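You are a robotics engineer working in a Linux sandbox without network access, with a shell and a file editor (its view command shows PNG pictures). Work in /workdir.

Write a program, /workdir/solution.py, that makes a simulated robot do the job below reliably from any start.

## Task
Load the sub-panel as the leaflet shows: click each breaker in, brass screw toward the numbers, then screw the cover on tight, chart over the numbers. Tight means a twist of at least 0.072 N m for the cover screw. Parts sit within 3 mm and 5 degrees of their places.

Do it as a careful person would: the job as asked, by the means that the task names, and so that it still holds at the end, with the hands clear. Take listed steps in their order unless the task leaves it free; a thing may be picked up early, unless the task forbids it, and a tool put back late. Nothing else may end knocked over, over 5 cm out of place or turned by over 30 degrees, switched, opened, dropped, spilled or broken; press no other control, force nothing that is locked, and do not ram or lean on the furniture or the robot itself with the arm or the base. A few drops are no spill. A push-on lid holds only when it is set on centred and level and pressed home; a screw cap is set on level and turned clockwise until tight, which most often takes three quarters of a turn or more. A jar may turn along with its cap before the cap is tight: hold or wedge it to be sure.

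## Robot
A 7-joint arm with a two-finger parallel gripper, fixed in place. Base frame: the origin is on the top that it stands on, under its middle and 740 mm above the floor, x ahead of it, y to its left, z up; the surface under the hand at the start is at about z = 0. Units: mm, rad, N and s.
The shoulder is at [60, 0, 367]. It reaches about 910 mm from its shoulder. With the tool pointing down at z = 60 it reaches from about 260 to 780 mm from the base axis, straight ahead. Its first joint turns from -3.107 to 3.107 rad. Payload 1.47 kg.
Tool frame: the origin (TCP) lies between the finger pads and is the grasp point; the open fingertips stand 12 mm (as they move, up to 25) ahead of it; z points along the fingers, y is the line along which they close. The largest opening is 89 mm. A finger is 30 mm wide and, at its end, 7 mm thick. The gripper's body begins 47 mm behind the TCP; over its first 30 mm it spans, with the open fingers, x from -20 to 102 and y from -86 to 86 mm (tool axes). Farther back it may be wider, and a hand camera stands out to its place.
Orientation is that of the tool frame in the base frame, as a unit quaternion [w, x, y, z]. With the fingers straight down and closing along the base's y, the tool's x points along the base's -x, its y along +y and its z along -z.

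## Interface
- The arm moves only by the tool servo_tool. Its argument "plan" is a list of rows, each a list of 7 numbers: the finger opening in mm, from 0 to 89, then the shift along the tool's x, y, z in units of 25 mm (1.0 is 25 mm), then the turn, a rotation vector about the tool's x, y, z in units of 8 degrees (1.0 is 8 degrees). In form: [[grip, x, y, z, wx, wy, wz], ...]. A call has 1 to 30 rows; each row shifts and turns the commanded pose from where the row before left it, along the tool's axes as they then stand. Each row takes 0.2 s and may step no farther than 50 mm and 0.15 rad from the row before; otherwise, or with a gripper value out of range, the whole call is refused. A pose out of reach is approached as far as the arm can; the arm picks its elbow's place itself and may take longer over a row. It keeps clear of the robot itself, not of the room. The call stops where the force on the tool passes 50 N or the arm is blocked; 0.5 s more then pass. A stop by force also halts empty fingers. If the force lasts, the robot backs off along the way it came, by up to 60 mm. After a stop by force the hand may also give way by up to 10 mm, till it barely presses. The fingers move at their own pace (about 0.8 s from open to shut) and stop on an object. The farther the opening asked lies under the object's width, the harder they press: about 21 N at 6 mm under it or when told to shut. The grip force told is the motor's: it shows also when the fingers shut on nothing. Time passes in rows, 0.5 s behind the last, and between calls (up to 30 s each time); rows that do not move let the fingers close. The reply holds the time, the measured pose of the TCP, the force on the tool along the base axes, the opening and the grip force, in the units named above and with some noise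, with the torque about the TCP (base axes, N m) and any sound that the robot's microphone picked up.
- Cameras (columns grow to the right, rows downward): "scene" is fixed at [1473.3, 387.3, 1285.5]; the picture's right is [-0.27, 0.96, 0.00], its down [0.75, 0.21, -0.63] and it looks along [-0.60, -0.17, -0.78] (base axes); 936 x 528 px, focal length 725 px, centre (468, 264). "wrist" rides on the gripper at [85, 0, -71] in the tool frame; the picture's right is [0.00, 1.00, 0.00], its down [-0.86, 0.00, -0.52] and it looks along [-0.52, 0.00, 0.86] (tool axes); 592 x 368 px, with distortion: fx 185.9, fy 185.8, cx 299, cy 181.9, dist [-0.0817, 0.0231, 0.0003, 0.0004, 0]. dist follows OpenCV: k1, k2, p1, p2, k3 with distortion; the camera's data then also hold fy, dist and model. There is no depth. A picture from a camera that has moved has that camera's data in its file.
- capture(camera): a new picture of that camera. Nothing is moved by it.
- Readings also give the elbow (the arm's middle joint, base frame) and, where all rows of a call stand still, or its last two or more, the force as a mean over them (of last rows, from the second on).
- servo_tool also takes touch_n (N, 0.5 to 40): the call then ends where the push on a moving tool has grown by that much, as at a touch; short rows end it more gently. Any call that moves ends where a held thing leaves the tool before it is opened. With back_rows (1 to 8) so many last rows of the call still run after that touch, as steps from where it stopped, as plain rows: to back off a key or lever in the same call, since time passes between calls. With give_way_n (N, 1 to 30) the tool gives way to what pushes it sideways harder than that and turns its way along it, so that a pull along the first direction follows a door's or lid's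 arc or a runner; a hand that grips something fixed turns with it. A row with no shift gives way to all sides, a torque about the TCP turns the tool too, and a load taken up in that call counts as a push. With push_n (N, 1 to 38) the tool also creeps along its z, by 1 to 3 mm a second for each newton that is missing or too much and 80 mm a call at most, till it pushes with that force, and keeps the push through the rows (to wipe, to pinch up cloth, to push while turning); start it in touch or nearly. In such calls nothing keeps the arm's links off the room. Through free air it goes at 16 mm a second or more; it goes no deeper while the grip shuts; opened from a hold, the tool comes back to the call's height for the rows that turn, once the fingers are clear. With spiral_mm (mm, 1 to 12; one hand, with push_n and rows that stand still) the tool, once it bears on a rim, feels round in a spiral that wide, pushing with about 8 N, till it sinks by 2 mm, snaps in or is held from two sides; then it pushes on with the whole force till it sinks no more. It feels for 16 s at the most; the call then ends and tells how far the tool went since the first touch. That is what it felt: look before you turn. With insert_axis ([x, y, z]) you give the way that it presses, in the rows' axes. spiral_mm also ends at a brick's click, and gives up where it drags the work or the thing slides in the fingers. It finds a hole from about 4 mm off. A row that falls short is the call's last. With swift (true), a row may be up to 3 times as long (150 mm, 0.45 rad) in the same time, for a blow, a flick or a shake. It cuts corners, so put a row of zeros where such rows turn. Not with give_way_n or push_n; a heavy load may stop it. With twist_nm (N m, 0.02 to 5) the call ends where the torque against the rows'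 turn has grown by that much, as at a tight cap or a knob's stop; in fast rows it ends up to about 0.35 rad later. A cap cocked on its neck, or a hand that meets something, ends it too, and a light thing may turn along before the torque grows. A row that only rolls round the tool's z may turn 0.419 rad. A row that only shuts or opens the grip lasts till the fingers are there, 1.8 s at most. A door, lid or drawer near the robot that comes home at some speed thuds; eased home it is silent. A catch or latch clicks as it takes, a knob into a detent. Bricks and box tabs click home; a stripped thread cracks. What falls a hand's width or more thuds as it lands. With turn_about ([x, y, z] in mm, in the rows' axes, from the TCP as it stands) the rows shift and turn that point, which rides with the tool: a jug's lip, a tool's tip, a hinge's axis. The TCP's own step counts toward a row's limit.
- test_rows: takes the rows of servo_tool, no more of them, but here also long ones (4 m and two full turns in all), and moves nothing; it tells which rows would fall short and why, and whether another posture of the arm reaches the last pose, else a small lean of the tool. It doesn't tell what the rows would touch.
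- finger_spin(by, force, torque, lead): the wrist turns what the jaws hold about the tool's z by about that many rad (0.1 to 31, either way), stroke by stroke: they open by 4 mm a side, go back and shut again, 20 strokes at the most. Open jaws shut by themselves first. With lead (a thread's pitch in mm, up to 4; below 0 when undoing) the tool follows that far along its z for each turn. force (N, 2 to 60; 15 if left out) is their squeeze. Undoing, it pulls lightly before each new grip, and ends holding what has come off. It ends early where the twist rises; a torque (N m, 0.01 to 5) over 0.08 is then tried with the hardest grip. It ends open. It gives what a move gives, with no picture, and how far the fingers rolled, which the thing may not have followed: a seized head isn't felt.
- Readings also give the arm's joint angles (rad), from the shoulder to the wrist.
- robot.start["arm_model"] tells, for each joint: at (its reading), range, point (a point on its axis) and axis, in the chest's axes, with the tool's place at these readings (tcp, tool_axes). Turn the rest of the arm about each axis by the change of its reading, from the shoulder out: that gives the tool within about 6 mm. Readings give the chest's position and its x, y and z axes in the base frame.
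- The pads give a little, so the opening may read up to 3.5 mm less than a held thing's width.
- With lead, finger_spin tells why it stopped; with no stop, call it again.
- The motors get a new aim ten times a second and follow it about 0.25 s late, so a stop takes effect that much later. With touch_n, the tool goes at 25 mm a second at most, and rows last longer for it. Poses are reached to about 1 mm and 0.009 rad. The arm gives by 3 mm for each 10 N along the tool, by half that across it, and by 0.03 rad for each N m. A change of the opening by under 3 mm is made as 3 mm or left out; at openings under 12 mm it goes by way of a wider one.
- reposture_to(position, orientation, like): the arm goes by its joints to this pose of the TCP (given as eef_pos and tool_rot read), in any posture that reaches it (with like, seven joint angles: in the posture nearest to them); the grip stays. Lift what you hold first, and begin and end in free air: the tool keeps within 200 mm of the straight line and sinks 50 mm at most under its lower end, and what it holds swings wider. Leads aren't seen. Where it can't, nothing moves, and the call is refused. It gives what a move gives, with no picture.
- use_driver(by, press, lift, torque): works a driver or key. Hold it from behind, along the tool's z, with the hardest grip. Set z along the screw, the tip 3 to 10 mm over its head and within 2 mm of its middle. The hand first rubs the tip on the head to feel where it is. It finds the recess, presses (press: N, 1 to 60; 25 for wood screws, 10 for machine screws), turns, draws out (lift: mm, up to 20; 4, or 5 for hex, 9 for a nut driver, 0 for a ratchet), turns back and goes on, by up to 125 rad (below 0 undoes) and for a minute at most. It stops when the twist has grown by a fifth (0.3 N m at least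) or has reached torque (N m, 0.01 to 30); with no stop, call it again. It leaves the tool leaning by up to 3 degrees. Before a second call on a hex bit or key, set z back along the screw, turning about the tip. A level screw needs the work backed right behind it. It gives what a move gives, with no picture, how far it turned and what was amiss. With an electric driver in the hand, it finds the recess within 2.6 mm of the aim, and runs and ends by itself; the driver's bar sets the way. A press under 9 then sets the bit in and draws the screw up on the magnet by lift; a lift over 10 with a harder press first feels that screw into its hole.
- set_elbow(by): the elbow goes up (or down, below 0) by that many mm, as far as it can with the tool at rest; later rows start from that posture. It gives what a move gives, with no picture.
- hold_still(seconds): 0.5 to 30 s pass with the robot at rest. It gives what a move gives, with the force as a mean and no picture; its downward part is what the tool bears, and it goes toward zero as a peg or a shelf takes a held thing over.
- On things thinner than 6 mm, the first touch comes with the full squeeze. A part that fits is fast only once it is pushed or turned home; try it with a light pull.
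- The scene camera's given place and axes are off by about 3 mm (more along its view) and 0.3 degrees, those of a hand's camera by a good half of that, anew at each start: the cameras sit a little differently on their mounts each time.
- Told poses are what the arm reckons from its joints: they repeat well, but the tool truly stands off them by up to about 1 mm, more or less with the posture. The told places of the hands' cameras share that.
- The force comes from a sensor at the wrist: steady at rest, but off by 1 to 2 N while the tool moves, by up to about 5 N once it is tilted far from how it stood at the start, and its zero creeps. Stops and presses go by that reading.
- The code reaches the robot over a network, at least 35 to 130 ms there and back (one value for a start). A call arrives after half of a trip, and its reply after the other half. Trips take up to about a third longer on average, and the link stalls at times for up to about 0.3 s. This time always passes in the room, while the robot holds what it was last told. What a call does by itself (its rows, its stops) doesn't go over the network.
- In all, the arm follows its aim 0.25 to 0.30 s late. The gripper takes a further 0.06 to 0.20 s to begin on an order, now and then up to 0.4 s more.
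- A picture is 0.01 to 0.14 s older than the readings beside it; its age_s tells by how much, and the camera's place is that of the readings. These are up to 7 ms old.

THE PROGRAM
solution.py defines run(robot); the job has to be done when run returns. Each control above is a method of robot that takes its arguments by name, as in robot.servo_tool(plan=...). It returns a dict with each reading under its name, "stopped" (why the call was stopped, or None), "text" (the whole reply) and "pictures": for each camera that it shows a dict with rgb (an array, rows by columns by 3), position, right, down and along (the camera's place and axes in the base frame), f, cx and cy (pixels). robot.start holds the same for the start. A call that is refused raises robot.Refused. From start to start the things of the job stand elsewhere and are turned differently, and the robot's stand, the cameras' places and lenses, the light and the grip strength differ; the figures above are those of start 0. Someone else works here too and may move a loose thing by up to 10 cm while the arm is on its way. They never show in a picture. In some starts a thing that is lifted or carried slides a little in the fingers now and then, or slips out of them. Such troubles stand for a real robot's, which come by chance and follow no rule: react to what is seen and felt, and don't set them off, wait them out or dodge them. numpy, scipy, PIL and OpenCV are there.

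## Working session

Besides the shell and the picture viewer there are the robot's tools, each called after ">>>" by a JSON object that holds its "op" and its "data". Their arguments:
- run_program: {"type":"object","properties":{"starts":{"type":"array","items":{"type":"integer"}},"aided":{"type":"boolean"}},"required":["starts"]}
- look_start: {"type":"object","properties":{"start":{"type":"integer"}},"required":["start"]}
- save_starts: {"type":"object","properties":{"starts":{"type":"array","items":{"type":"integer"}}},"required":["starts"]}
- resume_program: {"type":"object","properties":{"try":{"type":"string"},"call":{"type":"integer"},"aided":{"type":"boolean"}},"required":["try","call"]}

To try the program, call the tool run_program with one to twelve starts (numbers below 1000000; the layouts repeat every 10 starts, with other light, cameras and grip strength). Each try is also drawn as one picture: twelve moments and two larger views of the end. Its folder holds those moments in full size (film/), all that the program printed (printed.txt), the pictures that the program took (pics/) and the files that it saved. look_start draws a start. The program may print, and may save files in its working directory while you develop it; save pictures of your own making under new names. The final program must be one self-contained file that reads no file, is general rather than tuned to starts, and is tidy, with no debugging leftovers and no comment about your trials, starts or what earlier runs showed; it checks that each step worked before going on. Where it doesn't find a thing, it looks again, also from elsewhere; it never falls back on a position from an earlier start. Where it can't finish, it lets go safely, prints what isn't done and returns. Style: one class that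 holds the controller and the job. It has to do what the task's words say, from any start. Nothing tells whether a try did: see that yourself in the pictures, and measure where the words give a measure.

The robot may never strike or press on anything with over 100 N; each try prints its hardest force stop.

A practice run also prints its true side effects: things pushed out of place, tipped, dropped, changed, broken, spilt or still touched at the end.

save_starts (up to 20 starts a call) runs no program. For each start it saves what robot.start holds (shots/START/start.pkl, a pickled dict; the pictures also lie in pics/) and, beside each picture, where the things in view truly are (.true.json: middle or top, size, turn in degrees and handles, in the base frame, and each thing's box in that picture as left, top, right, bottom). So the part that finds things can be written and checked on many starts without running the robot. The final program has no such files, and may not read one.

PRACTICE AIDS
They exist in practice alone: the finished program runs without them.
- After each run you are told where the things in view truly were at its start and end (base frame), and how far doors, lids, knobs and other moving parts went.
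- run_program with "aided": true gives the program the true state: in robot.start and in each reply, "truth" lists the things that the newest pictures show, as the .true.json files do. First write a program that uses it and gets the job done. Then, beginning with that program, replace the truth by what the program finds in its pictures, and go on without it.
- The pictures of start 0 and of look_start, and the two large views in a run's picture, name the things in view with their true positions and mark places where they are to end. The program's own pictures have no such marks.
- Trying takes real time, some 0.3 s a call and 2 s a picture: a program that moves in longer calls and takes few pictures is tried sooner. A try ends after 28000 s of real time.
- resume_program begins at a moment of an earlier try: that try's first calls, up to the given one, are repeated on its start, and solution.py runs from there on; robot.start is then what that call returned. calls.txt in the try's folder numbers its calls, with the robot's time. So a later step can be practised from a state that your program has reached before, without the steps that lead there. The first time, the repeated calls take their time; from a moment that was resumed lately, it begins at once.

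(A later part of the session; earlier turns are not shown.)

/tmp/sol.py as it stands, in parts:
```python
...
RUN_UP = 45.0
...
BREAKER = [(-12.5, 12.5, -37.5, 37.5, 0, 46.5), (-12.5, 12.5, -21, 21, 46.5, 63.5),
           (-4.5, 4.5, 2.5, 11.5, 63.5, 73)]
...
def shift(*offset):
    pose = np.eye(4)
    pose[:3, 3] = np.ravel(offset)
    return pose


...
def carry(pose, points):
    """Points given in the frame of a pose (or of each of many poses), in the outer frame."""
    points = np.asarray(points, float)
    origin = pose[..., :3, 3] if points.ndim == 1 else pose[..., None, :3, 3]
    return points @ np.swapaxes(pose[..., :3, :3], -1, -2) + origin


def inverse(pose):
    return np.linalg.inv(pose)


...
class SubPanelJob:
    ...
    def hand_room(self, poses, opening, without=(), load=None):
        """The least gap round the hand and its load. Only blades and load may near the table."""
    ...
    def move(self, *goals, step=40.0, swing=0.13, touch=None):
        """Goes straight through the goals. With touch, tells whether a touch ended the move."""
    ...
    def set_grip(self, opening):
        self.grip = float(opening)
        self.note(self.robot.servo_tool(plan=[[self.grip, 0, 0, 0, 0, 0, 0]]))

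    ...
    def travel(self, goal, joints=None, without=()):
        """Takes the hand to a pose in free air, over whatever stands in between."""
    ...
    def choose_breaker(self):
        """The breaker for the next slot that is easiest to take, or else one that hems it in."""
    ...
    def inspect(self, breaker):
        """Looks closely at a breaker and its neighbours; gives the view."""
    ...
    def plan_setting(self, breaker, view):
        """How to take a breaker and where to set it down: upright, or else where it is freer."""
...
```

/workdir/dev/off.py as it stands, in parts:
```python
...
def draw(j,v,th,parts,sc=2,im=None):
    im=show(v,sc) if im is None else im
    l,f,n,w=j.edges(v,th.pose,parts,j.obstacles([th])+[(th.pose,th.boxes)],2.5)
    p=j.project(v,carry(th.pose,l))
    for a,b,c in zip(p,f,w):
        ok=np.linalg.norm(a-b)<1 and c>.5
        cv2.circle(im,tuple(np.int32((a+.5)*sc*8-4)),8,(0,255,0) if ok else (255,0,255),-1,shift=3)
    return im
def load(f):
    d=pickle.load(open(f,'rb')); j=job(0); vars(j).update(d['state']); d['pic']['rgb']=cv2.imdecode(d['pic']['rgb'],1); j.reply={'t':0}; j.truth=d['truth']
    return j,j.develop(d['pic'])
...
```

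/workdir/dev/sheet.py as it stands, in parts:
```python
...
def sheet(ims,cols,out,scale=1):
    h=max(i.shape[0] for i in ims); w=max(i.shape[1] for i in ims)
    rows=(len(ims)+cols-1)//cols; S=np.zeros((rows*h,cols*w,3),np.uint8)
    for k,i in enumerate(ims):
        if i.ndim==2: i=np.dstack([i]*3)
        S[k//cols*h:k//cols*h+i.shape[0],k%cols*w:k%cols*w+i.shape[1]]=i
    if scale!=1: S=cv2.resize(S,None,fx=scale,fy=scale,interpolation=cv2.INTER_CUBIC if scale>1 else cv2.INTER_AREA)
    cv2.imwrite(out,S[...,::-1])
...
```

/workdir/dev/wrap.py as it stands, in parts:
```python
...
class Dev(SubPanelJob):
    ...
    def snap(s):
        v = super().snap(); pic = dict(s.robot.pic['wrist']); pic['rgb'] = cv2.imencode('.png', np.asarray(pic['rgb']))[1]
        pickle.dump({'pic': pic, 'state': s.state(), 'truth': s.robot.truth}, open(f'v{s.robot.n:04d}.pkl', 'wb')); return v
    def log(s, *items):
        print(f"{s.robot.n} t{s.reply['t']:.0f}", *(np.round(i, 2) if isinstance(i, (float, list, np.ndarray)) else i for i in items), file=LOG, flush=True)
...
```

```bash
cd /workdir; cat src/e_handle.py src/f_breakers.py src/z_run.py; cat dev/wrap.py dev/build.py dev/off.py dev/ed.py dev/model.py dev/sheet.py
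```

```text
    # ---------------------------------------------------------------------------------- handling

    def grip_costs(self, poses, opening, without, load=None, least=2.0):
        """Postures and costs for coming to the tool poses along the fingers with that opening."""
        room = np.min([self.hand_room(poses @ shift(-back * Z), opening, without, None if back else load)
                       for back in (0, 22, RUN_UP)], axis=0)
        joints, costs = np.zeros((len(poses), 7)), np.full(len(poses), np.inf)
        free = room > least
        if free.any():
            joints[free], strain = self.postures(poses[free])
            before, reached = self.solve(poses[free] @ shift(-RUN_UP * Z), joints[free])
            reached &= np.abs(before - joints[free]).max(axis=1) < 0.7
            reached &= self.solve(shift(50 * Z) @ poses[free], joints[free])[1]
            joints[free] = before
            costs[free] = np.where(reached, strain + 8 / (room[free] + 2), np.inf)
        return joints, costs

    def take(self, thing, grip, joints):
        """Comes to a thing along the fingers and shuts them on it."""
        pose = thing.pose @ grip.pose
        self.set_grip(grip.opening)
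        self.travel(pose @ shift(-RUN_UP * Z), joints)
        if self.move(pose, step=12, touch=5):
            self.move(self.aim @ shift(-30 * Z))
            raise Setback("the fingers met something")
        self.settle(pose, within=0.8)
        self.set_grip(0)
        if abs(self.opening - grip.width + 0.5) > 3:
            self.set_grip(grip.opening)
            self.move(self.aim @ shift(-RUN_UP * Z))
            raise Setback("the fingers shut on the wrong width")
        thing.grip, self.held = grip, thing
        self.keep(inverse(self.pose) @ thing.pose)

    def keep(self, pose):
        """Notes how the held thing sits in the tool frame."""
        self.held.in_hand = pose
        self.load = box_balls(self.held.boxes, 12.5)
        self.load[:, :3] = carry(pose, self.load[:, :3])

    def check_hold(self):
        if abs(self.opening - self.held.grip.width + 0.5) > 4:
            raise Setback("the thing has slipped out")

    def release(self, back=RUN_UP):
        """Opens the fingers and draws them back."""
        thing = self.held
        thing.pose = self.pose @ thing.in_hand
        self.set_grip(thing.grip.opening)
        self.held, self.load = None, np.zeros((0, 4))
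        self.move(self.aim @ shift(-back * Z), step=15)

    def set_down(self, pose, above=25.0):
        """Lowers the held thing onto what lies under the pose, and lets go."""
        tool = pose @ inverse(self.held.in_hand)
        self.move(shift(above * Z) @ tool, step=15)
        landed = self.move(shift(5 * Z) @ tool, step=10, touch=4)
        if landed:
            self.move(shift(above * Z) @ tool)
            raise Setback("something lies in the way")
        self.move(shift(-5 * Z) @ tool, step=1.5, touch=2.5)
        self.release()

    def bare_table(self, view, thing):
        """A test of which table points the view shows bare, or covered by that thing alone."""
        line = np.arange(-400, 401, 4.0)
        origin = carry(thing.pose, [0, 0, 0]) * [1, 1, 0]
        ground = origin + np.dstack([*np.meshgrid(line, line), np.zeros((len(line),) * 2)])
        pixels = self.project(view, ground)
        wood = sample(view.hues["wood"] * view.free, pixels) > 0.6
        own = hidden(self.eye(view), ground.reshape(-1, 3) - Z, thing.pose,
                     np.add(thing.boxes, [-9, 9] * 3)).reshape(wood.shape)
        bare = np.uint8(wood & (sample(view.hues["speck"], pixels) < 0.25))
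        near = bare * (cv2.dilate(np.uint8(own), np.ones((15, 15))) > 0)
        if near.any():
            bare |= own & (cv2.fillConvexPoly(0 * bare, cv2.convexHull(cv2.findNonZero(near)), 1) > 0)
        return lambda points: sample(np.float32(bare), (points - origin)[..., :2] / 4 + 100) > 0.99

    # ---------------------------------------------------------------------------------- breakers

    def pick_costs(self, breaker, grips):
        """Postures and costs for taking a breaker with each of the grips."""
        joints, costs = np.zeros((len(grips), 7)), np.zeros(len(grips))
        for opening in {grip.opening for grip in grips}:
            some = [k for k, grip in enumerate(grips) if grip.opening == opening]
            poses = np.array([breaker.pose @ grips[k].pose for k in some])
            joints[some], costs[some] = self.grip_costs(poses, opening, [breaker])
        return joints, costs + [grip.cost for grip in grips] + self.jitter(len(grips))

    def choose_breaker(self):
        """The breaker for the next slot that is easiest to take, or else one that hems it in."""
        def effort(breaker):
            costs = self.pick_costs(breaker, GRIPS)[1]
            steep = np.array([grip.pose[2, 2] > -0.49 for grip in GRIPS])
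            return min(costs[:2].min() - 3, (costs + 4 * steep).min())

        fitting = [breaker for breaker in self.breakers if breaker.colour == ORDER[self.filled]]
        if not fitting:
            raise Setback(f"no {ORDER[self.filled]} breaker is in sight")
        best = min(fitting, key=effort)
        for breaker in sorted(self.breakers, key=lambda other: np.linalg.norm(
                carry(other.pose, 32 * Z) - carry(best.pose, 32 * Z)))[:4]:
            if np.isfinite(effort(breaker)):
                return breaker
        raise Setback("no way to take the breaker")

    def inspect(self, breaker):
        """Looks closely at a breaker and its neighbours; gives the view."""
        middle = carry(breaker.pose, 32 * Z)
        view = self.look(middle, 190, without=[breaker])
        for other in sorted(self.breakers, key=lambda other: other is not breaker):
            place = carry(other.pose, 32 * Z)
            fresh = SimpleNamespace(**vars(other))
            plain_sight = self.shown([view], None, carry(other.pose, corners(BREAKER[:2])), [other]) > 0.9
            if other is breaker or plain_sight and np.linalg.norm(place - middle) < 130:
                agreement = self.fit_breaker([view], other)
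                self.log("inspect", other.colour, other.rest, agreement, other.sure,
                         carry(other.pose, 32 * Z) - place)
                if agreement < (0.55 if other is breaker else 0.3):
                    raise Setback("a breaker is not where it was")
                if other is not breaker:
                    other.pose = fresh.pose
        return view

    def places(self, breaker, stance, bare):
        """Poses in which a breaker would rest in that stance on bare table, the nearest first."""
        here = carry(breaker.pose, 32 * Z) * [1, 1, 0]
        spots = here + np.array(list(product(range(-360, 361, 20), range(-360, 361, 20), [0])))
        spots = spots[np.abs(np.linalg.norm(spots - BASE, axis=1) - 450) < 190]
        spots = spots[np.argsort(np.linalg.norm(spots - here, axis=1))]
        poses = np.array([shift(spot) for spot in spots[bare(spots)]]).reshape(-1, 1, 4, 4)
        poses = (poses @ [turn(Z * k * 30 * DEG) @ stance for k in range(12)]).reshape(-1, 4, 4)
        volume = list(product((-17, 0, 17), range(-42, 43, 7), range(-4, 78, 9)))
        return poses[bare(carry(poses, volume)).all(axis=1)][:1500] if len(poses) else poses

    def best_place(self, breaker, grip, places, sequels):
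        """The cost of the best place to set a breaker down at, for one of the next grips, and it."""
        load = box_balls(BREAKER, 12.5) + [0, 0, 0, 8]
        load[:, :3] = carry(inverse(grip.pose), load[:, :3])
        room = self.hand_room(places @ grip.pose, grip.opening, [breaker], load)
        costs = np.linalg.norm(places[:, :3, 3] - breaker.pose[:3, 3], axis=1) / 400 + 10 / np.maximum(room, 1e-3)
        some = np.argsort(costs + self.random.random(len(places)))[:50]
        costs = costs[some] + self.grip_costs(places[some] @ grip.pose, grip.opening, [breaker], load, 5)[1]
        places, costs = places[some[np.argsort(costs)[:10]]], np.sort(costs)[:10]
        costs += np.min([self.grip_costs(places @ sequel.pose, sequel.opening, [breaker], None, 6)[1]
                         for sequel in sequels], axis=0)
        return costs.min(), places[costs.argmin()]

    def plan_setting(self, breaker, view):
        """How to take a breaker and where to set it down: upright, or else where it is freer."""
        joints, costs = self.pick_costs(breaker, GRIPS)
        bare = self.bare_table(view, breaker)
        as_now = max((RESTS[breaker.rest], RESTS[breaker.rest] @ turn(Z * np.pi)),
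                     key=lambda stance: stance[2, :3] @ breaker.pose[2, :3])
        uprighting = [grip for grip in GRIPS if grip.pose[2, 2] < -0.6 and (as_now @ grip.pose)[2, 2] < -0.6]
        for rest, stance, sequels in (("upright", np.eye(4), GRIPS[:2]), (breaker.rest, as_now, uprighting[:4])):
            places, plans = self.places(breaker, stance, bare), []
            for k in np.argsort(costs)[:np.isfinite(costs).sum() if len(places) else 0]:
                if len(plans) < 3 and (stance @ GRIPS[k].pose)[2, 2] < -0.49:
                    cost, place = self.best_place(breaker, GRIPS[k], places, sequels)
                    plans += [(costs[k] + cost, k, place)] if np.isfinite(cost) else []
            if plans:
                _, k, place = min(plans, key=lambda plan: plan[0])
                return GRIPS[k], joints[k], rest, place
        raise Setback("no place to set the breaker down")

    def refit_held(self, view):
        """Sees how the breaker sits in the fingers now."""
        breaker = self.held
        self.check_hold()
        breaker.pose = before = view.tool @ breaker.in_hand
        parts = [("black", BREAKER[0]), (breaker.colour, BREAKER[1])]
        agreement = self.fit([view], breaker, parts, (1.5, 0.3, 1.5, 0.01, 0.05, 0.01),
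                             view.tool @ shift(15 * Z), reach=8)
        change = inverse(before) @ breaker.pose
        self.log("held", agreement, change[:3, 3], Rotation.from_matrix(change[:3, :3]).as_rotvec() / DEG)
        if agreement > 0.45:
            self.keep(inverse(view.tool) @ breaker.pose)
        return agreement

    def set_anew(self, breaker, view):
        """Takes a breaker and sets it down so that it is a step nearer to being seated."""
        grip, joints, rest, place = self.plan_setting(breaker, view)
        self.log("set", rest, np.arccos(-grip.pose[2, 2]) / DEG, grip.width, place[:2, 3])
        self.take(breaker, grip, joints)
        self.move(shift(40 * Z) @ self.aim, step=15)
        self.travel(shift(35 * Z) @ place @ inverse(breaker.in_hand))
        self.refit_held(self.snap())
        self.set_down(place)
        breaker.pose, breaker.rest = place, rest

    def seat(self, breaker):
        """Clicks the held breaker into the next slot."""
        def over(height, aside=0.0):
            return self.panel.pose @ shift(SLOTS[self.filled] + aside, 0, FLOOR + height) @ inverse(breaker.in_hand)

        self.move(shift(50 * Z) @ self.aim, step=15)
        self.refit_held(self.snap())
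        self.travel(over(100, 3))
        view = self.snap()
        self.refit_held(view)
        before = self.panel.pose
        agreement = self.fit_panel([view], (3, 3, 0, 0, 0, 0.02), reach=5)
        self.log("panel", agreement, (inverse(before) @ self.panel.pose)[:2, 3])
        if agreement < 0.35:
            raise Setback("the panel is not where it was")
        self.settle(over(80, 3))
        if self.move(over(20, 3), step=10, touch=5):
            raise Setback("the breaker met something over its slot")
        self.settle(over(18))
        self.move(over(-3), step=1.5, touch=4)
        self.log("touch", (inverse(over(0)) @ self.pose)[:3, 3], self.reply["ft_force"])
        if self.pose[2, 3] - over(0)[2, 3] > 5:
            self.press(10, spiral_mm=4)
            self.log("spiral", (inverse(over(0)) @ self.pose)[:3, 3], self.reply["text"][-300:])
        for force in (28, 36):
            heard = self.press(force, rows=8).get("heard")
            self.log("push", (inverse(over(0)) @ self.pose)[:3, 3], self.reply["ft_force"], heard)
            self.aim = self.pose.copy()
            self.move(self.aim)
            fast = self.move(shift(5 * Z) @ self.aim, step=1, touch=5)
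            self.log("pull", fast, (inverse(over(0)) @ self.pose)[:3, 3], self.reply["ft_force"])
            if fast:
                break
        else:
            raise Setback("the breaker did not click in")
        self.press(5)
        self.release(70)
        self.breakers = [other for other in self.breakers if other is not breaker]
        self.panel.boxes = self.panel.boxes + [
            tuple(np.add(box, np.repeat([SLOTS[self.filled], 0, FLOOR], 2))) for box in BREAKER]
        self.filled += 1

    def load_slot(self):
        """Stands a breaker of the right colour up, takes it from above and seats it."""
        if self.tries:
            self.find_breakers(self.overview(NEAR_STATIONS + MORE_STATIONS[:1] * self.tries))
        for _ in range(7):
            breaker = self.choose_breaker()
            view = self.inspect(breaker)
            joints, costs = self.pick_costs(breaker, GRIPS[:2])
            slot = self.panel.pose @ shift(SLOTS[self.filled], 0, FLOOR)
            costs += self.postures([slot @ grip.pose for grip in GRIPS[:2]])[1]
            if breaker.colour == ORDER[self.filled] and np.isfinite(costs.min()):
                if breaker.sure < 0.4:
                    raise Setback("the brass screw does not show")
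                self.take(breaker, GRIPS[costs.argmin()], joints[costs.argmin()])
                return self.seat(breaker)
            self.set_anew(breaker, view)
        raise Setback("the breaker would not stand where it can be taken")

    # ----------------------------------------------------------------------------------- the job

    def log(self, *items):
        print(f"{self.reply['t']:.0f}", *(np.round(item, 2) if isinstance(item, (float, list, np.ndarray))
                                          else item for item in items))

    def recover(self):
        """After a setback: sets down what the hand still holds, and rises."""
        self.aim = self.pose.copy()
        self.rest()
        if self.held and abs(self.opening - self.held.grip.width + 0.5) > 4:
            self.held, self.load = None, np.zeros((0, 4))
        if self.held:
            raise RuntimeError("held")

    def attempt(self, step, tries=5):
        """Carries a step out, and tries again where it fails."""
        for self.tries in range(tries):
            try:
                return step()
            except Setback as setback:
                trouble = setback
                self.log("SETBACK", setback)
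                self.recover()
        raise trouble

    def work(self):
        if not self.panel:
            self.attempt(self.survey, 2)
        while self.filled < len(ORDER):
            self.checkpoint()
            self.attempt(self.load_slot)
        self.checkpoint()

    def checkpoint(self):
        pass


def run(robot):
    SubPanelJob(robot).work()


# ---- development wrapper ----
import pickle, base64, time, traceback
class Counter:
    def __init__(s, robot, start, n):
        s._r, s.start, s.n, s.Refused, s.caps, s.truth = robot, start, n, robot.Refused, 0, None
    def __getattr__(s, name):
        f = getattr(s._r, name)
        def call(**k):
            s.n += 1
            r = f(**k)
            if name == 'capture':
                s.caps += 1; s.truth = r.get('truth'); s.pic = r['pictures']
            return r
        return call
class Dev(SubPanelJob):
    def state(s): return {k: v for k, v in vars(s).items() if k not in ('robot', 'reply')}
    def checkpoint(s):
        pickle.dump((s.robot.n, s.state()), open(f'ck_{s.robot.n}.pkl', 'wb')); s.log('CHECKPOINT', s.robot.n, 'filled', s.filled)
    def snap(s):
        v = super().snap(); pic = dict(s.robot.pic['wrist']); pic['rgb'] = cv2.imencode('.png', np.asarray(pic['rgb']))[1]
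        pickle.dump({'pic': pic, 'state': s.state(), 'truth': s.robot.truth}, open(f'v{s.robot.n:04d}.pkl', 'wb')); return v
    def log(s, *items):
        print(f"{s.robot.n} t{s.reply['t']:.0f}", *(np.round(i, 2) if isinstance(i, (float, list, np.ndarray)) else i for i in items), file=LOG, flush=True)
def run(robot):
    global LOG
    LOG = open('log.txt', 'w'); np.set_printoptions(suppress=True, linewidth=200)
    n, state = pickle.loads(base64.b64decode(STATE)) if STATE else (0, None)
    start = robot.start
    if state:
        start = {**MODEL, **start}
        if 'eef_pos' not in start: start.update(robot.hold_still(seconds=0.5)); n += 1
    j = Dev(Counter(robot, start, n))
    if state: vars(j).update(state); j.note(start)
    t0 = time.time()
    try:
        globals().get('experiment', Dev.work)(j)
    except Exception:
        print(traceback.format_exc()[-700:]); j.log(traceback.format_exc())
    j.log('END', time.time() - t0, time.process_time())
    print('filled', j.filled, 'calls', j.robot.n)
import glob,sys,base64
def source():
    s=open('/workdir/src/a_head.py').read(); i=s.index('\n\ndef unit')
    s=s[:i]+open('/workdir/src/a1_looks.py').read()+s[i:]
    for f in sorted(glob.glob('/workdir/src/*.py')):
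        if not f.endswith(('a_head.py','a1_looks.py')):
            t=open(f).read(); s+=('\n' if f.endswith('b_motion.py') else '')+t
    return s
if __name__=='__main__':
    ck=[a for a in sys.argv[1:] if a.endswith('.pkl')]; extra=[a for a in sys.argv[1:] if a.endswith('.py')]
    st=base64.b64encode(open(ck[0],'rb').read()).decode() if ck else ''
    open('/workdir/solution.py','w').write(source()+open('/workdir/dev/wrap.py').read()+open('/workdir/dev/model.py').read()+f'STATE={st!r}\n'+''.join(open(f).read() for f in extra))
import sys,pickle,glob,time,os
sys.path.insert(0,'/workdir/dev')
from build import source
open('/tmp/sol.py','w').write(source()); sys.path.insert(0,'/tmp')
from sol import *
from sheet import sheet
np.set_printoptions(precision=2,suppress=True,linewidth=200)
def job(s):
    st=pickle.load(open(f'/workdir/shots/{s%20}/start.pkl','rb'))
    return SubPanelJob(SimpleNamespace(start=st))
def view(j,f):
    d=pickle.load(open(f,'rb')); j.pose=d['pose']; j.opening=d['opening']; j.joints=d['q']; return j.develop(d['pic'])
def views(j,s,pat): return [view(j,f) for f in sorted(glob.glob(f'/workdir/runs/018_start{s}/{pat}.pkl'))]
def truth(s,n): return [t for t in pickle.load(open(f'/workdir/runs/018_start{s}/truth.pkl','rb')) if n in t['name']]
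def yaw(p): return bearing(p[:3,0])/DEG
def wrap(a): return (a+180)%360-180
def show(v,sc=1):
    im=(np.clip(v.rgb*0.8,0,1)**0.8*255).astype(np.uint8)
    return cv2.resize(im,None,fx=sc,fy=sc,interpolation=cv2.INTER_CUBIC)
def draw(j,v,th,parts,sc=2,im=None):
    im=show(v,sc) if im is None else im
    l,f,n,w=j.edges(v,th.pose,parts,j.obstacles([th])+[(th.pose,th.boxes)],2.5)
    p=j.project(v,carry(th.pose,l))
    for a,b,c in zip(p,f,w):
        ok=np.linalg.norm(a-b)<1 and c>.5
        cv2.circle(im,tuple(np.int32((a+.5)*sc*8-4)),8,(0,255,0) if ok else (255,0,255),-1,shift=3)
    return im
def load(f):
    d=pickle.load(open(f,'rb')); j=job(0); vars(j).update(d['state']); d['pic']['rgb']=cv2.imdecode(d['pic']['rgb'],1); j.reply={'t':0}; j.truth=d['truth']
    return j,j.develop(d['pic'])
def state(f):
    j=job(0); vars(j).update(pickle.load(open(f,'rb'))[1]); j.reply={'t':0}; return j
def sub(f,a,b):
    f='/workdir/src/'+f; s=open(f).read(); assert s.count(a)==1,(f,s.count(a),a); open(f,'w').write(s.replace(a,b))
def between(f,a,b,new):
    f='/workdir/src/'+f; s=open(f).read(); i=s.index(a); k=s.index(b,i+len(a)) if b else len(s); open(f,'w').write(s[:i]+new+s[k:])
MODEL={'arm_model': {'at': [-0.95155, -0.21293, 0.09303, 2.40489, 0.02409, 0.94946, 2.26736], 'range': [[-3.05433, 3.05433], [-2.02458, 2.05949], [-3.05433, 3.05433], [-0.05236, 3.15905], [-3.05433, 3.05433], [-1.65806, 3.10669], [-3.05433, 3.05433]], 'point': [[60.0, 0.0, 0.0], [60.0, 0.0, 0.0], [24.1, 50.4, 286.4], [57.7, 11.6, 297.5], [266.6, -235.4, 160.9], [266.6, -235.4, 160.9], [315.3, -293.7, 63.9]], 'axis': [[0.0, 0.0, 1.0], [0.8143, 0.5805, 0.0], [-0.1227, 0.1721, 0.9774], [0.758, 0.6519, -0.0196], [0.5213, -0.6236, -0.5826], [0.7672, 0.6414, 0.0], [-0.0003, 0.0003, -1.0]], 'slides': [False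, False, False, False, False, False, False], 'tcp': [315.3, -293.6, -85.9], 'tool_axes': [[-1.0, 0.0003, 0.0003], [0.0003, 1.0, 0.0003], [-0.0003, 0.0003, -1.0]]}, 'chest position': [-0.1, -0.0, 367.0], 'chest axes': [[1.0, 0.0002, 0.0], [-0.0002, 1.0, 0.0], [0.0, 0.0, 1.0]]}
import sys,pickle,numpy as np,cv2
def sheet(ims,cols,out,scale=1):
    h=max(i.shape[0] for i in ims); w=max(i.shape[1] for i in ims)
    rows=(len(ims)+cols-1)//cols; S=np.zeros((rows*h,cols*w,3),np.uint8)
    for k,i in enumerate(ims):
        if i.ndim==2: i=np.dstack([i]*3)
        S[k//cols*h:k//cols*h+i.shape[0],k%cols*w:k%cols*w+i.shape[1]]=i
    if scale!=1: S=cv2.resize(S,None,fx=scale,fy=scale,interpolation=cv2.INTER_CUBIC if scale>1 else cv2.INTER_AREA)
    cv2.imwrite(out,S[...,::-1])
if __name__=='__main__':
    ims=[]
    for f in sys.argv[3:]:
        im=np.ascontiguousarray(pickle.load(open(f,'rb'))['pic']['rgb']); cv2.putText(im,f[-18:],(2,12),0,0.45,(255,0,255),1); ims.append(im)
    sheet(ims,int(sys.argv[2]),sys.argv[1])
```

```bash
cd /workdir; ls runs; ls runs/019_start30 | head -100; cut -c1-220 runs/019_start30/log.txt
```

```text
002_start1
003_start0
004_start0
005_start0
006_start4
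007_start0
007_start5
008_start0
009_start0
010_start0
011_start0
012_start0
013_start0
014_start0
015_start0
016_start0
017_start0
018_start20
018_start21
018_start22
018_start23
018_start24
018_start25
018_start26
018_start27
018_start28
018_start29
019_start30
calls.txt
ck_107.pkl
ck_205.pkl
ck_259.pkl
ck_293.pkl
ck_32.pkl
ck_343.pkl
ck_390.pkl
ck_461.pkl
film
film.png
log.txt
pics
printed.txt
solution.py
v0005.pkl
v0008.pkl
v0011.pkl
v0014.pkl
v0017.pkl
v0020.pkl
v0023.pkl
v0026.pkl
v0029.pkl
v0032.pkl
v0035.pkl
v0044.pkl
v0052.pkl
v0060.pkl
v0066.pkl
v0069.pkl
v0072.pkl
v0075.pkl
v0079.pkl
v0082.pkl
v0090.pkl
v0093.pkl
v0110.pkl
v0119.pkl
v0127.pkl
v0137.pkl
v0140.pkl
v0143.pkl
v0146.pkl
v0150.pkl
v0153.pkl
v0167.pkl
v0175.pkl
v0183.pkl
v0187.pkl
v0208.pkl
v0221.pkl
v0229.pkl
v0237.pkl
v0241.pkl
v0262.pkl
v0270.pkl
v0274.pkl
v0296.pkl
v0306.pkl
v0314.pkl
v0322.pkl
v0326.pkl
v0346.pkl
v0357.pkl
v0365.pkl
v0373.pkl
v0377.pkl
v0395.pkl
v0398.pkl
v0401.pkl
v0404.pkl
v0408.pkl
v0412.pkl
v0422.pkl
v0430.pkl
v0438.pkl
v0442.pkl
v0464.pkl
v0475.pkl
v0478.pkl
v0481.pkl
v0484.pkl
v0488.pkl
v0492.pkl
v0503.pkl
v0506.pkl
v0509.pkl
v0512.pkl
v0516.pkl
v0519.pkl
v0523.pkl
v0534.pkl
v0537.pkl
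v0540.pkl
v0543.pkl
v0547.pkl
v0550.pkl
v0553.pkl
v0557.pkl
32 t44 CHECKPOINT 32 filled 0
35 t57 inspect red lying 0.98 0.23 [-0.73 -0.14  0.  ]
35 t57 inspect blue lying 0.87 0.32 [-0.62  0.28  0.  ]
35 t57 inspect red lying 0.77 0.06 [-1.18 -0.52  0.  ]
35 t57 set upright 60.0 42 [ 398.1  -343.23]
44 t75 held 1.0 [-3.    0.01 -0.33] [ 0.01  2.08 -0.01]
52 t84 inspect red upright 1.0 1.99 [0.73 1.28 0.  ]
52 t84 inspect red lying 0.86 0.03 [-0.54  0.48  0.  ]
60 t95 held 0.89 [ 2.25  0.32 -0.24] [ 0.17 -1.36  0.13]
61 t96 SETBACK the arm was stopped: the held thing left the tool; the commanded pose is now the measured one
82 t126 inspect red upright 0.8 1.02 [-0.75  0.05  0.  ]
82 t126 inspect red lying 0.7 0.13 [-0.91 -0.32  0.  ]
90 t139 held 0.95 [ 2.65  0.21 -0.24] [ 0.11 -1.45  0.12]
93 t142 held 0.62 [ 0.69  0.28 -4.39] [ 0.14 -0.99 -0.06]
93 t142 panel 0.68 [ 0.51 -0.27]
101 t154 touch [-1.08  0.61 -2.32] [0.  1.  0.1]
102 t157 push [-1.63 -0.03 -1.04] [-11.4   2.   26.5] snap
104 t158 pull True [-0.37  0.4  -0.69] [-0.6  0.7  0.4]
107 t163 CHECKPOINT 107 filled 1
110 t166 inspect yellow lying 0.98 0.39 [-0.71 -0.28  0.  ]
110 t166 set lying 120.0 42 [443.65 -56.56]
119 t178 held 0.96 [-0.07 -0.29 -0.34] [-0.24  0.26 -0.11]
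127 t189 inspect yellow lying 0.92 0.01 [0.11 0.46 0.  ]
127 t189 inspect red lying 0.78 0.02 [ 0.23 -0.44  0.  ]
127 t189 set upright 50.0 42 [ 483.76 -268.11]
133 t200 SETBACK the arm was stopped: stopped in row 3: the held thing left the tool; the commanded pose is now the measured one
153 t228 inspect yellow lying 0.96 0.13 [-0.36  0.08  0.  ]
153 t228 inspect red lying 0.8 0.82 [ 0.25 -0.32  0.  ]
153 t228 inspect blue upright 0.81 1.19 [-0.13 -0.13  0.  ]
153 t228 set upright 50.0 42 [383.21 -28.21]
167 t255 held 0.83 [-2.35 -0.49 -0.16] [-0.32  0.82 -0.01]
175 t268 inspect yellow upright 0.98 1.91 [ 1.17 -1.18  0.  ]
183 t281 held 0.85 [-2.03 -1.03  0.65] [-0.6   1.85  0.35]
187 t286 held 0.64 [ 0.49  0.86 -1.52] [ 0.59 -2.01 -0.07]
187 t286 panel 0.95 [-0.42 -0.01]
198 t299 touch [-0.48 -0.15 -6.12] [-0.6  0.1 -1.4]
199 t309 spiral [-1.52 -1.2  -2.32] t the tool's z of: [4.538, -3.142]
the tool went since the first touch: [-1.8, 0.1, 0.1]
chest position: [-0.1, 0.1, 367.0]
chest axes: [[1.0, 0.0, 0.0], [0.0, 1.0, 0.0], [0.0, 0.0, 1.0]]
stopped in row 4: it sank and bears again, or is held from two sides; the commanded pose is now the measured one
200 t311 push [-1.08 -0.07 -0.82] [-11.4  -2.3  26.1] snap
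202 t313 pull True [-1.15 -0.14 -0.82] [ 1.9  0.  -0.4]
205 t318 CHECKPOINT 205 filled 2
208 t323 inspect yellow lying 0.98 0.67 [ 0.1  -0.92  0.  ]
208 t323 set upright 60.0 42 [541.59 304.03]
221 t343 held 1.0 [-2.22  0.   -0.87] [0.01 1.83 0.02]
229 t354 inspect yellow upright 0.98 1.93 [ 0.44 -0.55  0.  ]
237 t364 held 0.9 [ 2.61 -0.6   0.27] [-0.36 -1.63 -0.01]
241 t373 held 0.7 [-2.8   0.81 -1.56] [0.46 3.49 0.05]
241 t373 panel 0.62 [ 0.02 -0.28]
253 t388 touch [-0.45 -0.29  0.19] [-0.7  0.8 -0.1]
254 t390 push [-1.86  0.21  2.14] [-13.1   1.9  26.6] snap
256 t392 pull True [-1.79  0.28  2.13] [ 1.9  2.  -1.3]
259 t397 CHECKPOINT 259 filled 3
262 t400 inspect blue upright 1.0 1.97 [-0.43  0.06 -0.  ]
262 t400 inspect blue lying 0.86 0.11 [-0.79  0.43  0.  ]
270 t410 held 0.8 [2.04 1.35 0.93] [ 0.86 -1.78  0.27]
274 t416 held 0.45 [-0.74 -0.19 -3.56] [-0.09 -0.77  0.22]
274 t416 panel 0.7 [0.1  0.22]
286 t430 touch [  0.13   0.02 -12.52] [ 1.4  1.3 -2.1]
287 t447 spiral [-0.54  1.04 -6.56]  [0.201, 0.562, -0.065, 2.004, -0.007, 0.593, 2.515]
elbow: [257.0, 37.1, 587.0]
joints allow a turn about the tool's z of: [1.222, -6.283]
the tool went since the first touch: [-0.9, 0.2, -0.7]
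chest position: [-0.2, 0.1, 367.0]
chest axes: [[1.0, 0.0, 0.0002], [0.0, 1.0, 0.0], [-0.0002, 0.0, 1.0]]
288 t450 push [-0.87 -0.07 -5.15] [-12.5  -2.8  28. ] snap
290 t452 pull True [-0.59 -0.21 -5.14] [ 0.6 -0.6  0.2]
293 t456 CHECKPOINT 293 filled 4
296 t459 inspect red lying 0.79 0.03 [-0.7  -0.26  0.  ]
296 t459 set upright 60.0 42 [ 511.45 -239.28]
306 t476 held 1.0 [-2.91 -0.01 -0.57] [-0.01  2.25 -0.04]
314 t486 inspect red upright 1.0 2.0 [1.37 1.01 0.  ]
322 t496 held 0.85 [2.48 0.87 0.49] [ 0.54 -1.63  0.23]
326 t501 held 0.7 [-0.29  0.02 -1.2 ] [-0.05  0.93 -0.14]
326 t501 panel 0.71 [ 0.02 -0.22]
336 t513 touch [-0.69  0.32 -4.72] [ 0.7  1.7 -1.3]
337 t516 push [-1.53  0.31  1.07] [-11.8   1.7  26.1] snap
339 t517 pull True [-1.18  0.24  1.07] [ 1.4  2.9 -0.8]
343 t523 CHECKPOINT 343 filled 5
346 t527 inspect blue lying 0.98 0.25 [-0.9   0.17  0.  ]
346 t527 set upright 60.0 42 [ 439.59 -291.57]
357 t547 held 0.81 [-5.7  -0.02 -0.17] [-0.02  5.17  0.01]
365 t557 inspect blue upright 1.0 1.97 [0.07 1.85 0.  ]
373 t567 held 0.86 [2.17 0.69 0.26] [ 0.39 -1.61  0.22]
377 t572 held 0.65 [ 0.05 -0.   -0.79] [-0.09  0.59 -0.1 ]
377 t572 panel 0.74 [ 0.35 -0.01]
384 t582 touch [-0.62  0.4  -3.33] [ 1.5  2.2 -0.9]
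385 t584 push [-1.74 -0.07  0.86] [-11.6   2.   26.9] snap
387 t586 pull True [-1.03  0.21  0.77] [ 2.5  3.4 -0.6]
390 t591 CHECKPOINT 390 filled 6
390 t591 SETBACK no yellow breaker is in sight
412 t624 inspect yellow upright 0.99 1.96 [ 0.09 -0.58  0.  ]
412 t624 set upright 30.0 42 [ 323.88 -173.93]
422 t642 held 1.0 [-1.94 -0.9   0.45] [-0.42  1.27  0.37]
430 t654 inspect yellow upright 1.0 1.98 [-2.49 -1.59  0.  ]
438 t664 held 0.9 [2.37 0.27 0.1 ] [ 0.16 -1.83  0.04]
442 t671 held 0.65 [-1.07  0.09 -3.03] [-0.06  0.02 -0.04]
442 t671 panel 0.75 [-0.38  0.18]
454 t685 touch [ 0.07 -0.59 -6.86] [ 1.7  3.3 -2.2]
455 t703 spiral [-2.68  0.73 -0.15] les: [0.274, 0.75, -0.065, 1.67, 0.003, 0.761, 2.63]
elbow: [290.1, 61.1, 546.0]
joints allow a turn about the tool's z of: [0.873, -6.283]
the tool went since the first touch: [-0.1, 1.8, -1.2]
chest position: [-0.2, 0.1, 367.0]
chest axes: [[1.0, 0.0, 0.0002], [0.0, 1.0, 0.0], [-0.0002, 0.0, 1.0]]
456 t706 push [-9.05  0.54  2.36] [-4.2 -3.8 27.3] None
458 t707 pull True [-7.68  0.75  1.5 ] [-1.7  0.7  3. ]
461 t712 CHECKPOINT 461 filled 7
464 t716 inspect blue lying 0.97 0.66 [-0.28 -0.22  0.  ]
464 t716 set upright 55.0 75 [375.22 147.34]
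469 t726 SETBACK the fingers met something
492 t757 inspect blue lying 0.97 0.2 [-0.49  0.17  0.  ]
492 t757 set upright 55.0 75 [494.95 267.54]
497 t767 SETBACK the fingers met something
523 t801 inspect blue lying 0.87 0.49 [-0.14 -0.28  0.  ]
523 t801 set upright 55.0 75 [495.42 267.12]
528 t809 SETBACK the fingers met something
557 t847 inspect blue lying 0.81 0.11 [-0.66 -0.12  0.  ]
557 t847 set upright 55.0 75 [494.79 267.13]
562 t855 SETBACK the fingers met something
594 t894 inspect blue lying 0.95 0.64 [-0.05 -0.31  0.  ]
594 t894 set upright 55.0 75 [495.35 267.16]
599 t902 SETBACK the fingers met something
600 t904 Traceback (most recent call last):
  File "solution.py", line 1205, in run
    globals().get('experiment', Dev.work)(j)
    ~~~~~~~~~~~~~~~~~~~~~~~~~~~~~~~~~~~~~^^^
  File "solution.py", line 1159, in work
    self.attempt(self.load_slot)
    ~~~~~~~~~~~~^^^^^^^^^^^^^^^^
  File "solution.py", line 1152, in attempt
    raise trouble
  File "solution.py", line 1147, in attempt
    return step()
  File "solution.py", line 1125, in load_slot
    self.set_anew(breaker, view)
    ~~~~~~~~~~~~~^^^^^^^^^^^^^^^
  File "solution.py", line 1061, in set_anew
    self.take(breaker, grip, joints)
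    ~~~~~~~~~^^^^^^^^^^^^^^^^^^^^^^^
  File "solution.py", line 901, in take
    raise Setback("the fingers met something")
<run_path>.Setback: the fingers met something

600 t904 END 467.2 76.52
```

View /workdir/start0/pics/000_scene.png

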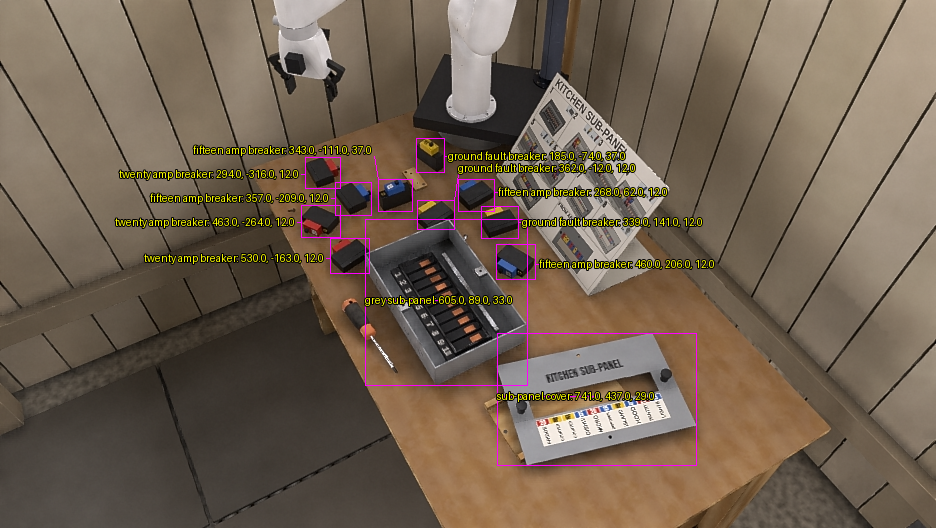

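```bash
cd /workdir; sed -n 84,108p runs/019_start30/calls.txt | cut -c1-260; sed -n 464,472p runs/019_start30/calls.txt | cut -c1-400
cd dev; cat > t10.py <<'E'
from off import *
ims=[]
for n in (44,60,90,93,237,241,270,274,442):
    j,v=load(f'/workdir/runs/019_start30/v{n:04d}.pkl')
    b=j.held; b.pose=v.tool@b.in_hand
    parts=[("black", BREAKER[0]), (b.colour, BREAKER[1])]
    im=draw(j,v,b,parts,sc=2)
    ims.append(im[280:736,340:860])
    t=[t for t in j.truth if 'breaker' in t['name']]
    c=carry(b.pose,[0,0,36.5]); t=min(t,key=lambda t:np.linalg.norm(np.array(t['middle'])-c))
    print(n,c,{k:t[k] for k in t if k not in('name','box')})
sheet(ims,3,'/workdir/v/a.png')
E
python3 t10.py
```

```text
84 131.2 s reposture_to
85 133.6 s servo_tool
86 134.4 s servo_tool
87 136.2 s servo_tool
88 137.6 s servo_tool
89 138.7 s hold_still
90 138.7 s capture
91 141.1 s reposture_to
92 142.1 s hold_still
93 142.2 s capture
94 143.9 s servo_tool
95 146.9 s servo_tool
96 148.0 s servo_tool
97 148.8 s servo_tool
98 149.7 s servo_tool
99 150.5 s servo_tool
100 151.3 s servo_tool
101 154.5 s servo_tool
102 156.7 s servo_tool
103 157.5 s servo_tool
104 158.5 s servo_tool
105 159.9 s servo_tool
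106 161.5 s servo_tool
107 163.1 s servo_tool
108 165.2 s reposture_to
464 718.6 s servo_tool
465 721.8 s reposture_to
466 722.7 s servo_tool
467 725.1 s servo_tool
468 725.9 s servo_tool
469 727.0 s hold_still
470 727.8 s servo_tool
471 730.3 s reposture_to
472 731.9 s reposture_toTraceback (most recent call last):
  File "/workdir/dev/t10.py", line 10, in <module>
    c=carry(b.pose,[0,0,36.5]); t=min(t,key=lambda t:np.linalg.norm(np.array(t['middle'])-c))
                                  ~~~^^^^^^^^^^^^^^^^^^^^^^^^^^^^^^^^^^^^^^^^^^^^^^^^^^^^^^^^
  File "/workdir/dev/t10.py", line 10, in <lambda>
    c=carry(b.pose,[0,0,36.5]); t=min(t,key=lambda t:np.linalg.norm(np.array(t['middle'])-c))
                                                                             ~^^^^^^^^^^
KeyError: 'middle'
```

```bash
cd /workdir/dev; sed -i "s/t=min(t,key=lambda t:np.linalg.norm(np.array(t\['middle'\])-c))/t=min(t,key=lambda t:np.linalg.norm(np.array(t.get('middle',t.get('position',t.get('centre',[0,0,0]))))-c))/" t10.py; python3 t10.py
```

```text
44 [ 398.31 -343.4    71.77] {'centre': [397.0, -343.0, 71.0], 'size': [25.0, 75.0, 73.0], 'yaw': 30.0, 'tilt': 1, 'foot_top_z': [34.0, 108.0]}
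60 [ 399.03 -341.65   86.2 ] {'centre': [399.0, -342.0, 86.0], 'size': [25.0, 75.0, 73.0], 'yaw': 30.0, 'tilt': 0, 'foot_top_z': [50.0, 123.0]}
90 [ 487.07 -254.63   85.91] {'centre': [488.0, -255.0, 86.0], 'size': [25.0, 75.0, 73.0], 'yaw': 21.0, 'tilt': 0, 'foot_top_z': [50.0, 123.0]}
93 [525.3    8.89 152.21] {'centre': [525.0, 8.0, 147.0], 'size': [25.0, 75.0, 73.0], 'yaw': 45.0, 'tilt': 0, 'foot_top_z': [110.0, 183.0]}
237 [542.24 303.19  86.7 ] {'centre': [543.0, 302.0, 87.0], 'size': [25.0, 75.0, 73.0], 'yaw': -60.0, 'tilt': 0, 'foot_top_z': [50.0, 123.0]}
241 [561.61  45.84 152.94] {'centre': [561.0, 45.0, 153.0], 'size': [25.0, 75.0, 73.0], 'yaw': 45.0, 'tilt': 2, 'foot_top_z': [115.0, 190.0]}
270 [ 342.51 -111.18   86.3 ] {'centre': [342.0, -110.0, 86.0], 'size': [25.0, 75.0, 73.0], 'yaw': 43.0, 'tilt': 0, 'foot_top_z': [50.0, 123.0]}
274 [579.94  63.84 153.21] {'centre': [580.0, 63.0, 147.0], 'size': [25.0, 75.0, 73.0], 'yaw': 45.0, 'tilt': 2, 'foot_top_z': [109.0, 184.0]}
442 [633.77 117.63 152.8 ] {'centre': [633.0, 116.0, 149.0], 'size': [25.0, 75.0, 73.0], 'yaw': 45.0, 'tilt': 1, 'foot_top_z': [112.0, 186.0]}
```

View /workdir/v/a.png

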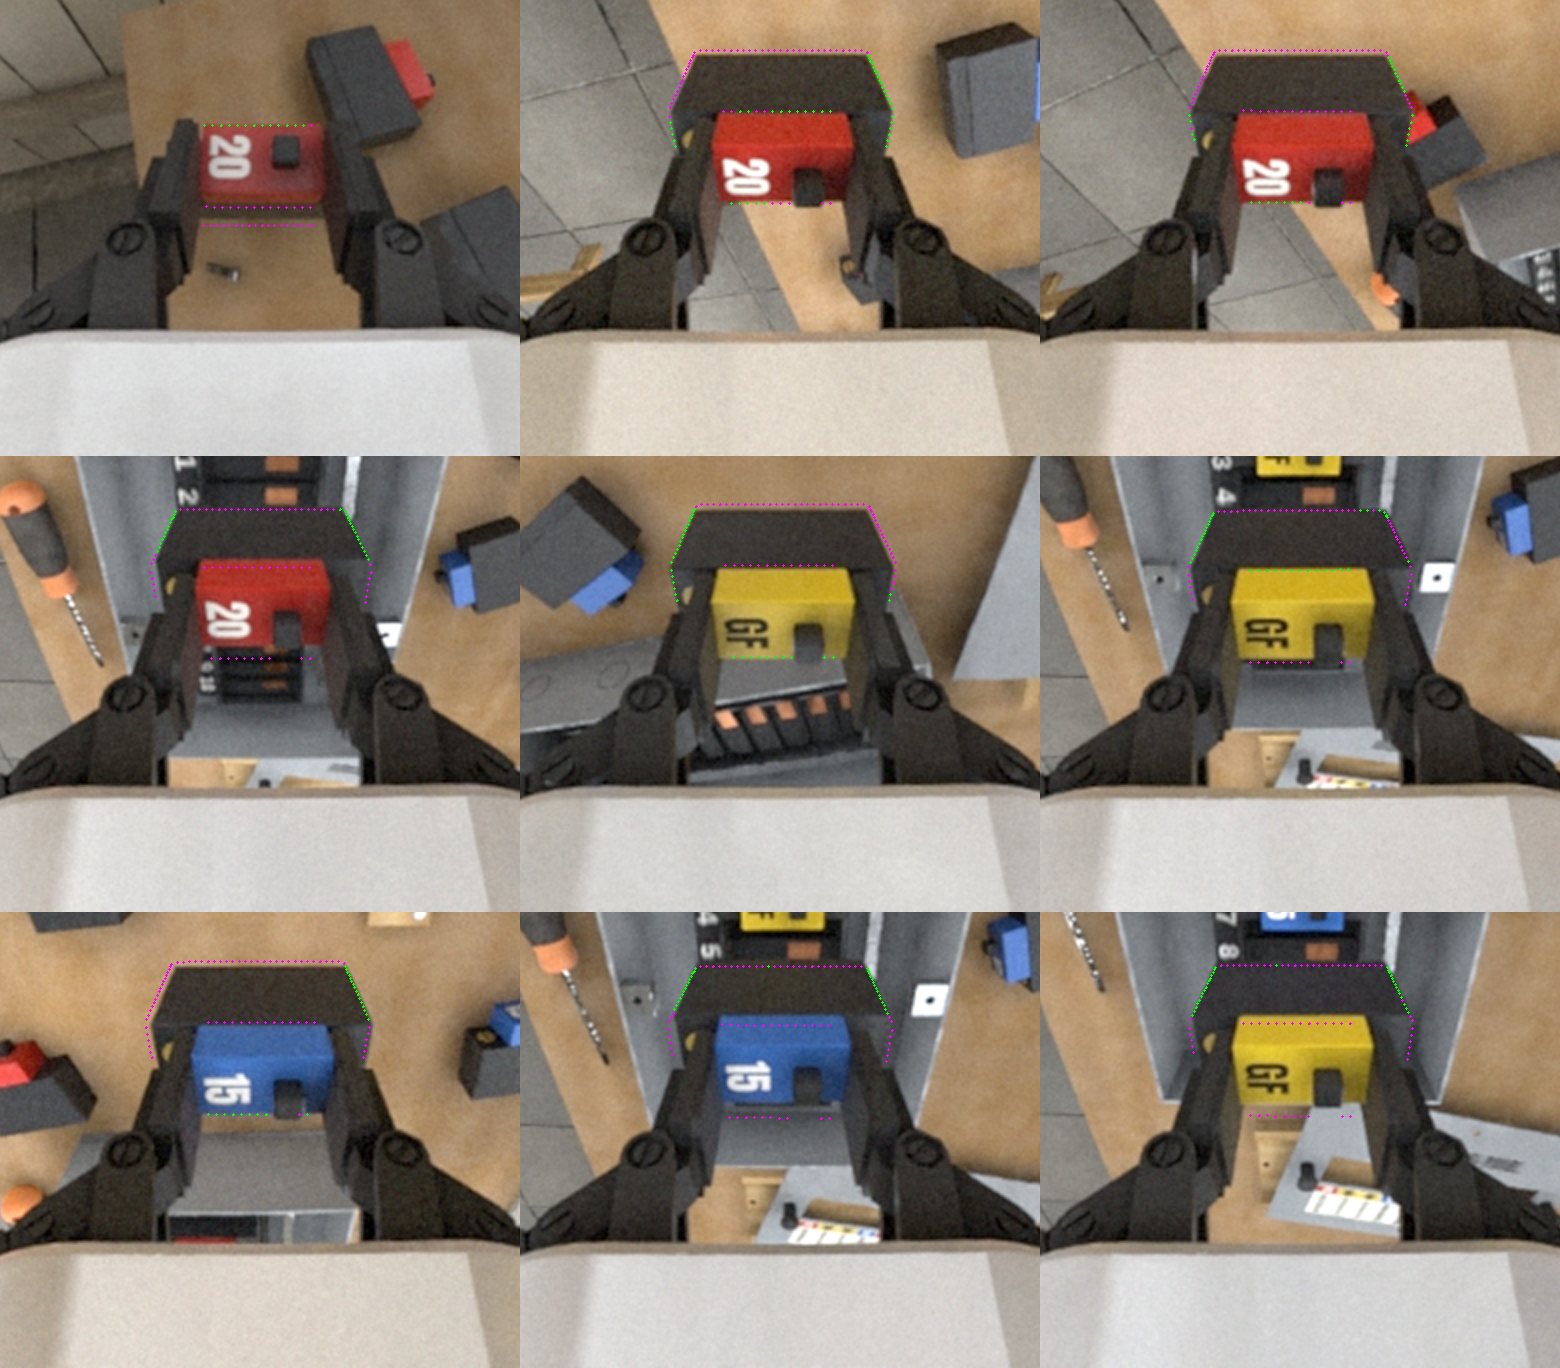

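```bash
cd /workdir; sed -n 455,466p runs/019_start30/calls.txt | cut -c1-100
cd dev; python3 - <<'E'
s=open('wrap.py').read()
s=s.replace("""            s.n += 1
            r = f(**k)
""","""            r = f(**k)
            s.n += 1
            print(s.n, name, {a: (b if a != 'plan' else (len(b), np.round(np.sum(b, 0)[1:4] * 25, 1).tolist(), b[-1][0])) for a, b in k.items() if a not in ('like', 'orientation', 'position')},
                  *[f"{a}={r[a]}" for a in ('t', 'eef_pos', 'ft_force', 'torque', 'opening', 'heard', 'stopped') if r.get(a) is not None], file=CALLS, flush=True)
""")
s=s.replace("global LOG\n","global LOG, CALLS\n    CALLS = open('trace.txt', 'w')\n")
open('wrap.py','w').write(s)
E
cat > x1.py <<'E'
def experiment(j):
    b=j.choose_breaker(); v=j.inspect(b)
    try:
        grip, joints, rest, place = j.plan_setting(b, v)
        pose=b.pose@grip.pose
        j.set_grip(grip.opening); j.travel(pose@shift(-RUN_UP*Z),joints); j.snap()
        j.log(pose, j.hand_room(pose,grip.opening,[b]))
        t=j.move(pose,step=12,touch=5); j.log(t,(inverse(pose)@j.pose)[:3,3]); j.snap()
        t=j.move(pose,step=2,touch=5); j.log(t,(inverse(pose)@j.pose)[:3,3]); j.snap()
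        j.robot.capture(camera='scene')
    finally: pass
E
python3 build.py ../runs/019_start30/ck_461.pkl x1.py
```

```text
455 705.6 s servo_tool
456 706.4 s servo_tool
457 707.4 s servo_tool
458 708.8 s servo_tool
459 710.9 s servo_tool
460 712.5 s servo_tool
461 715.0 s reposture_to
462 716.0 s hold_still
463 716.1 s capture
464 718.6 s servo_tool
465 721.8 s reposture_to
466 722.7 s servo_tool
```

>>> {"op": "resume_program", "data": {"try": "019_start30", "call": 460, "aided": true}}

```text
start 30: the program ran to its end; ended at 718 s after 15 calls; force stops 0; side effects: subpanel is still touched; picture: runs/020_start30/film.png
truly, at the start (base frame, mm): grey sub-panel middle [605.0, 89.0, 33.0], turned 45.0 degrees; sub-panel cover middle [741.0, 437.0, 29.0], turned 119.0 degrees; twenty amp breaker middle [294.0, -316.0, 12.0], turned -46.0 degrees; ground fault breaker middle [362.0, -12.0, 12.0], turned 56.0 degrees; ground fault breaker middle [339.0, 141.0, 12.0], turned 40.0 degrees; fifteen amp breaker middle [460.0, 206.0, 12.0], turned 157.0 degrees; twenty amp breaker middle [530.0, -163.0, 12.0], turned 58.0 degrees; fifteen amp breaker middle [357.0, -209.0, 12.0], turned -41.0 degrees; ground fault breaker middle [185.0, -74.0, 37.0], turned -30.0 degrees; fifteen amp breaker middle [268.0, 62.0, 12.0], turned 53.0 degrees; twenty amp breaker middle [463.0, -264.0, 12.0], turned 166.0 degrees; fifteen amp breaker middle [343.0, -111.0, 37.0], turned 43.0 degrees; cover screw middle [436.0, -345.0, 4.0], turned -75.0 degrees; cover screw middle [408.0, 82.0, 4.0], turned 0.0 degrees
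truly, at the end (base frame, mm): grey sub-panel middle [605.0, 88.0, 33.0], turned 45.0 degrees; sub-panel cover middle [741.0, 437.0, 29.0], turned 119.0 degrees; twenty amp breaker middle [294.0, -316.0, 12.0], turned -46.0 degrees; ground fault breaker middle [542.0, 25.0, 54.0], turned 45.0 degrees; ground fault breaker middle [560.0, 43.0, 54.0], turned 45.0 degrees; fifteen amp breaker middle [460.0, 206.0, 12.0], turned 157.0 degrees; twenty amp breaker middle [596.0, 79.0, 53.0], turned 45.0 degrees; fifteen amp breaker middle [614.0, 97.0, 53.0], turned 45.0 degrees; ground fault breaker middle [632.0, 115.0, 53.0], turned 45.0 degrees; twenty amp breaker middle [524.0, 7.0, 54.0], turned 45.0 degrees; fifteen amp breaker middle [578.0, 61.0, 53.0], turned 45.0 degrees; leaflet middle [277.0, 314.0, 133.0], turned 43.0 degrees; cross screwdriver middle [727.0, -30.0, 15.0], turned 51.0 degrees
filled 7 calls 476
```

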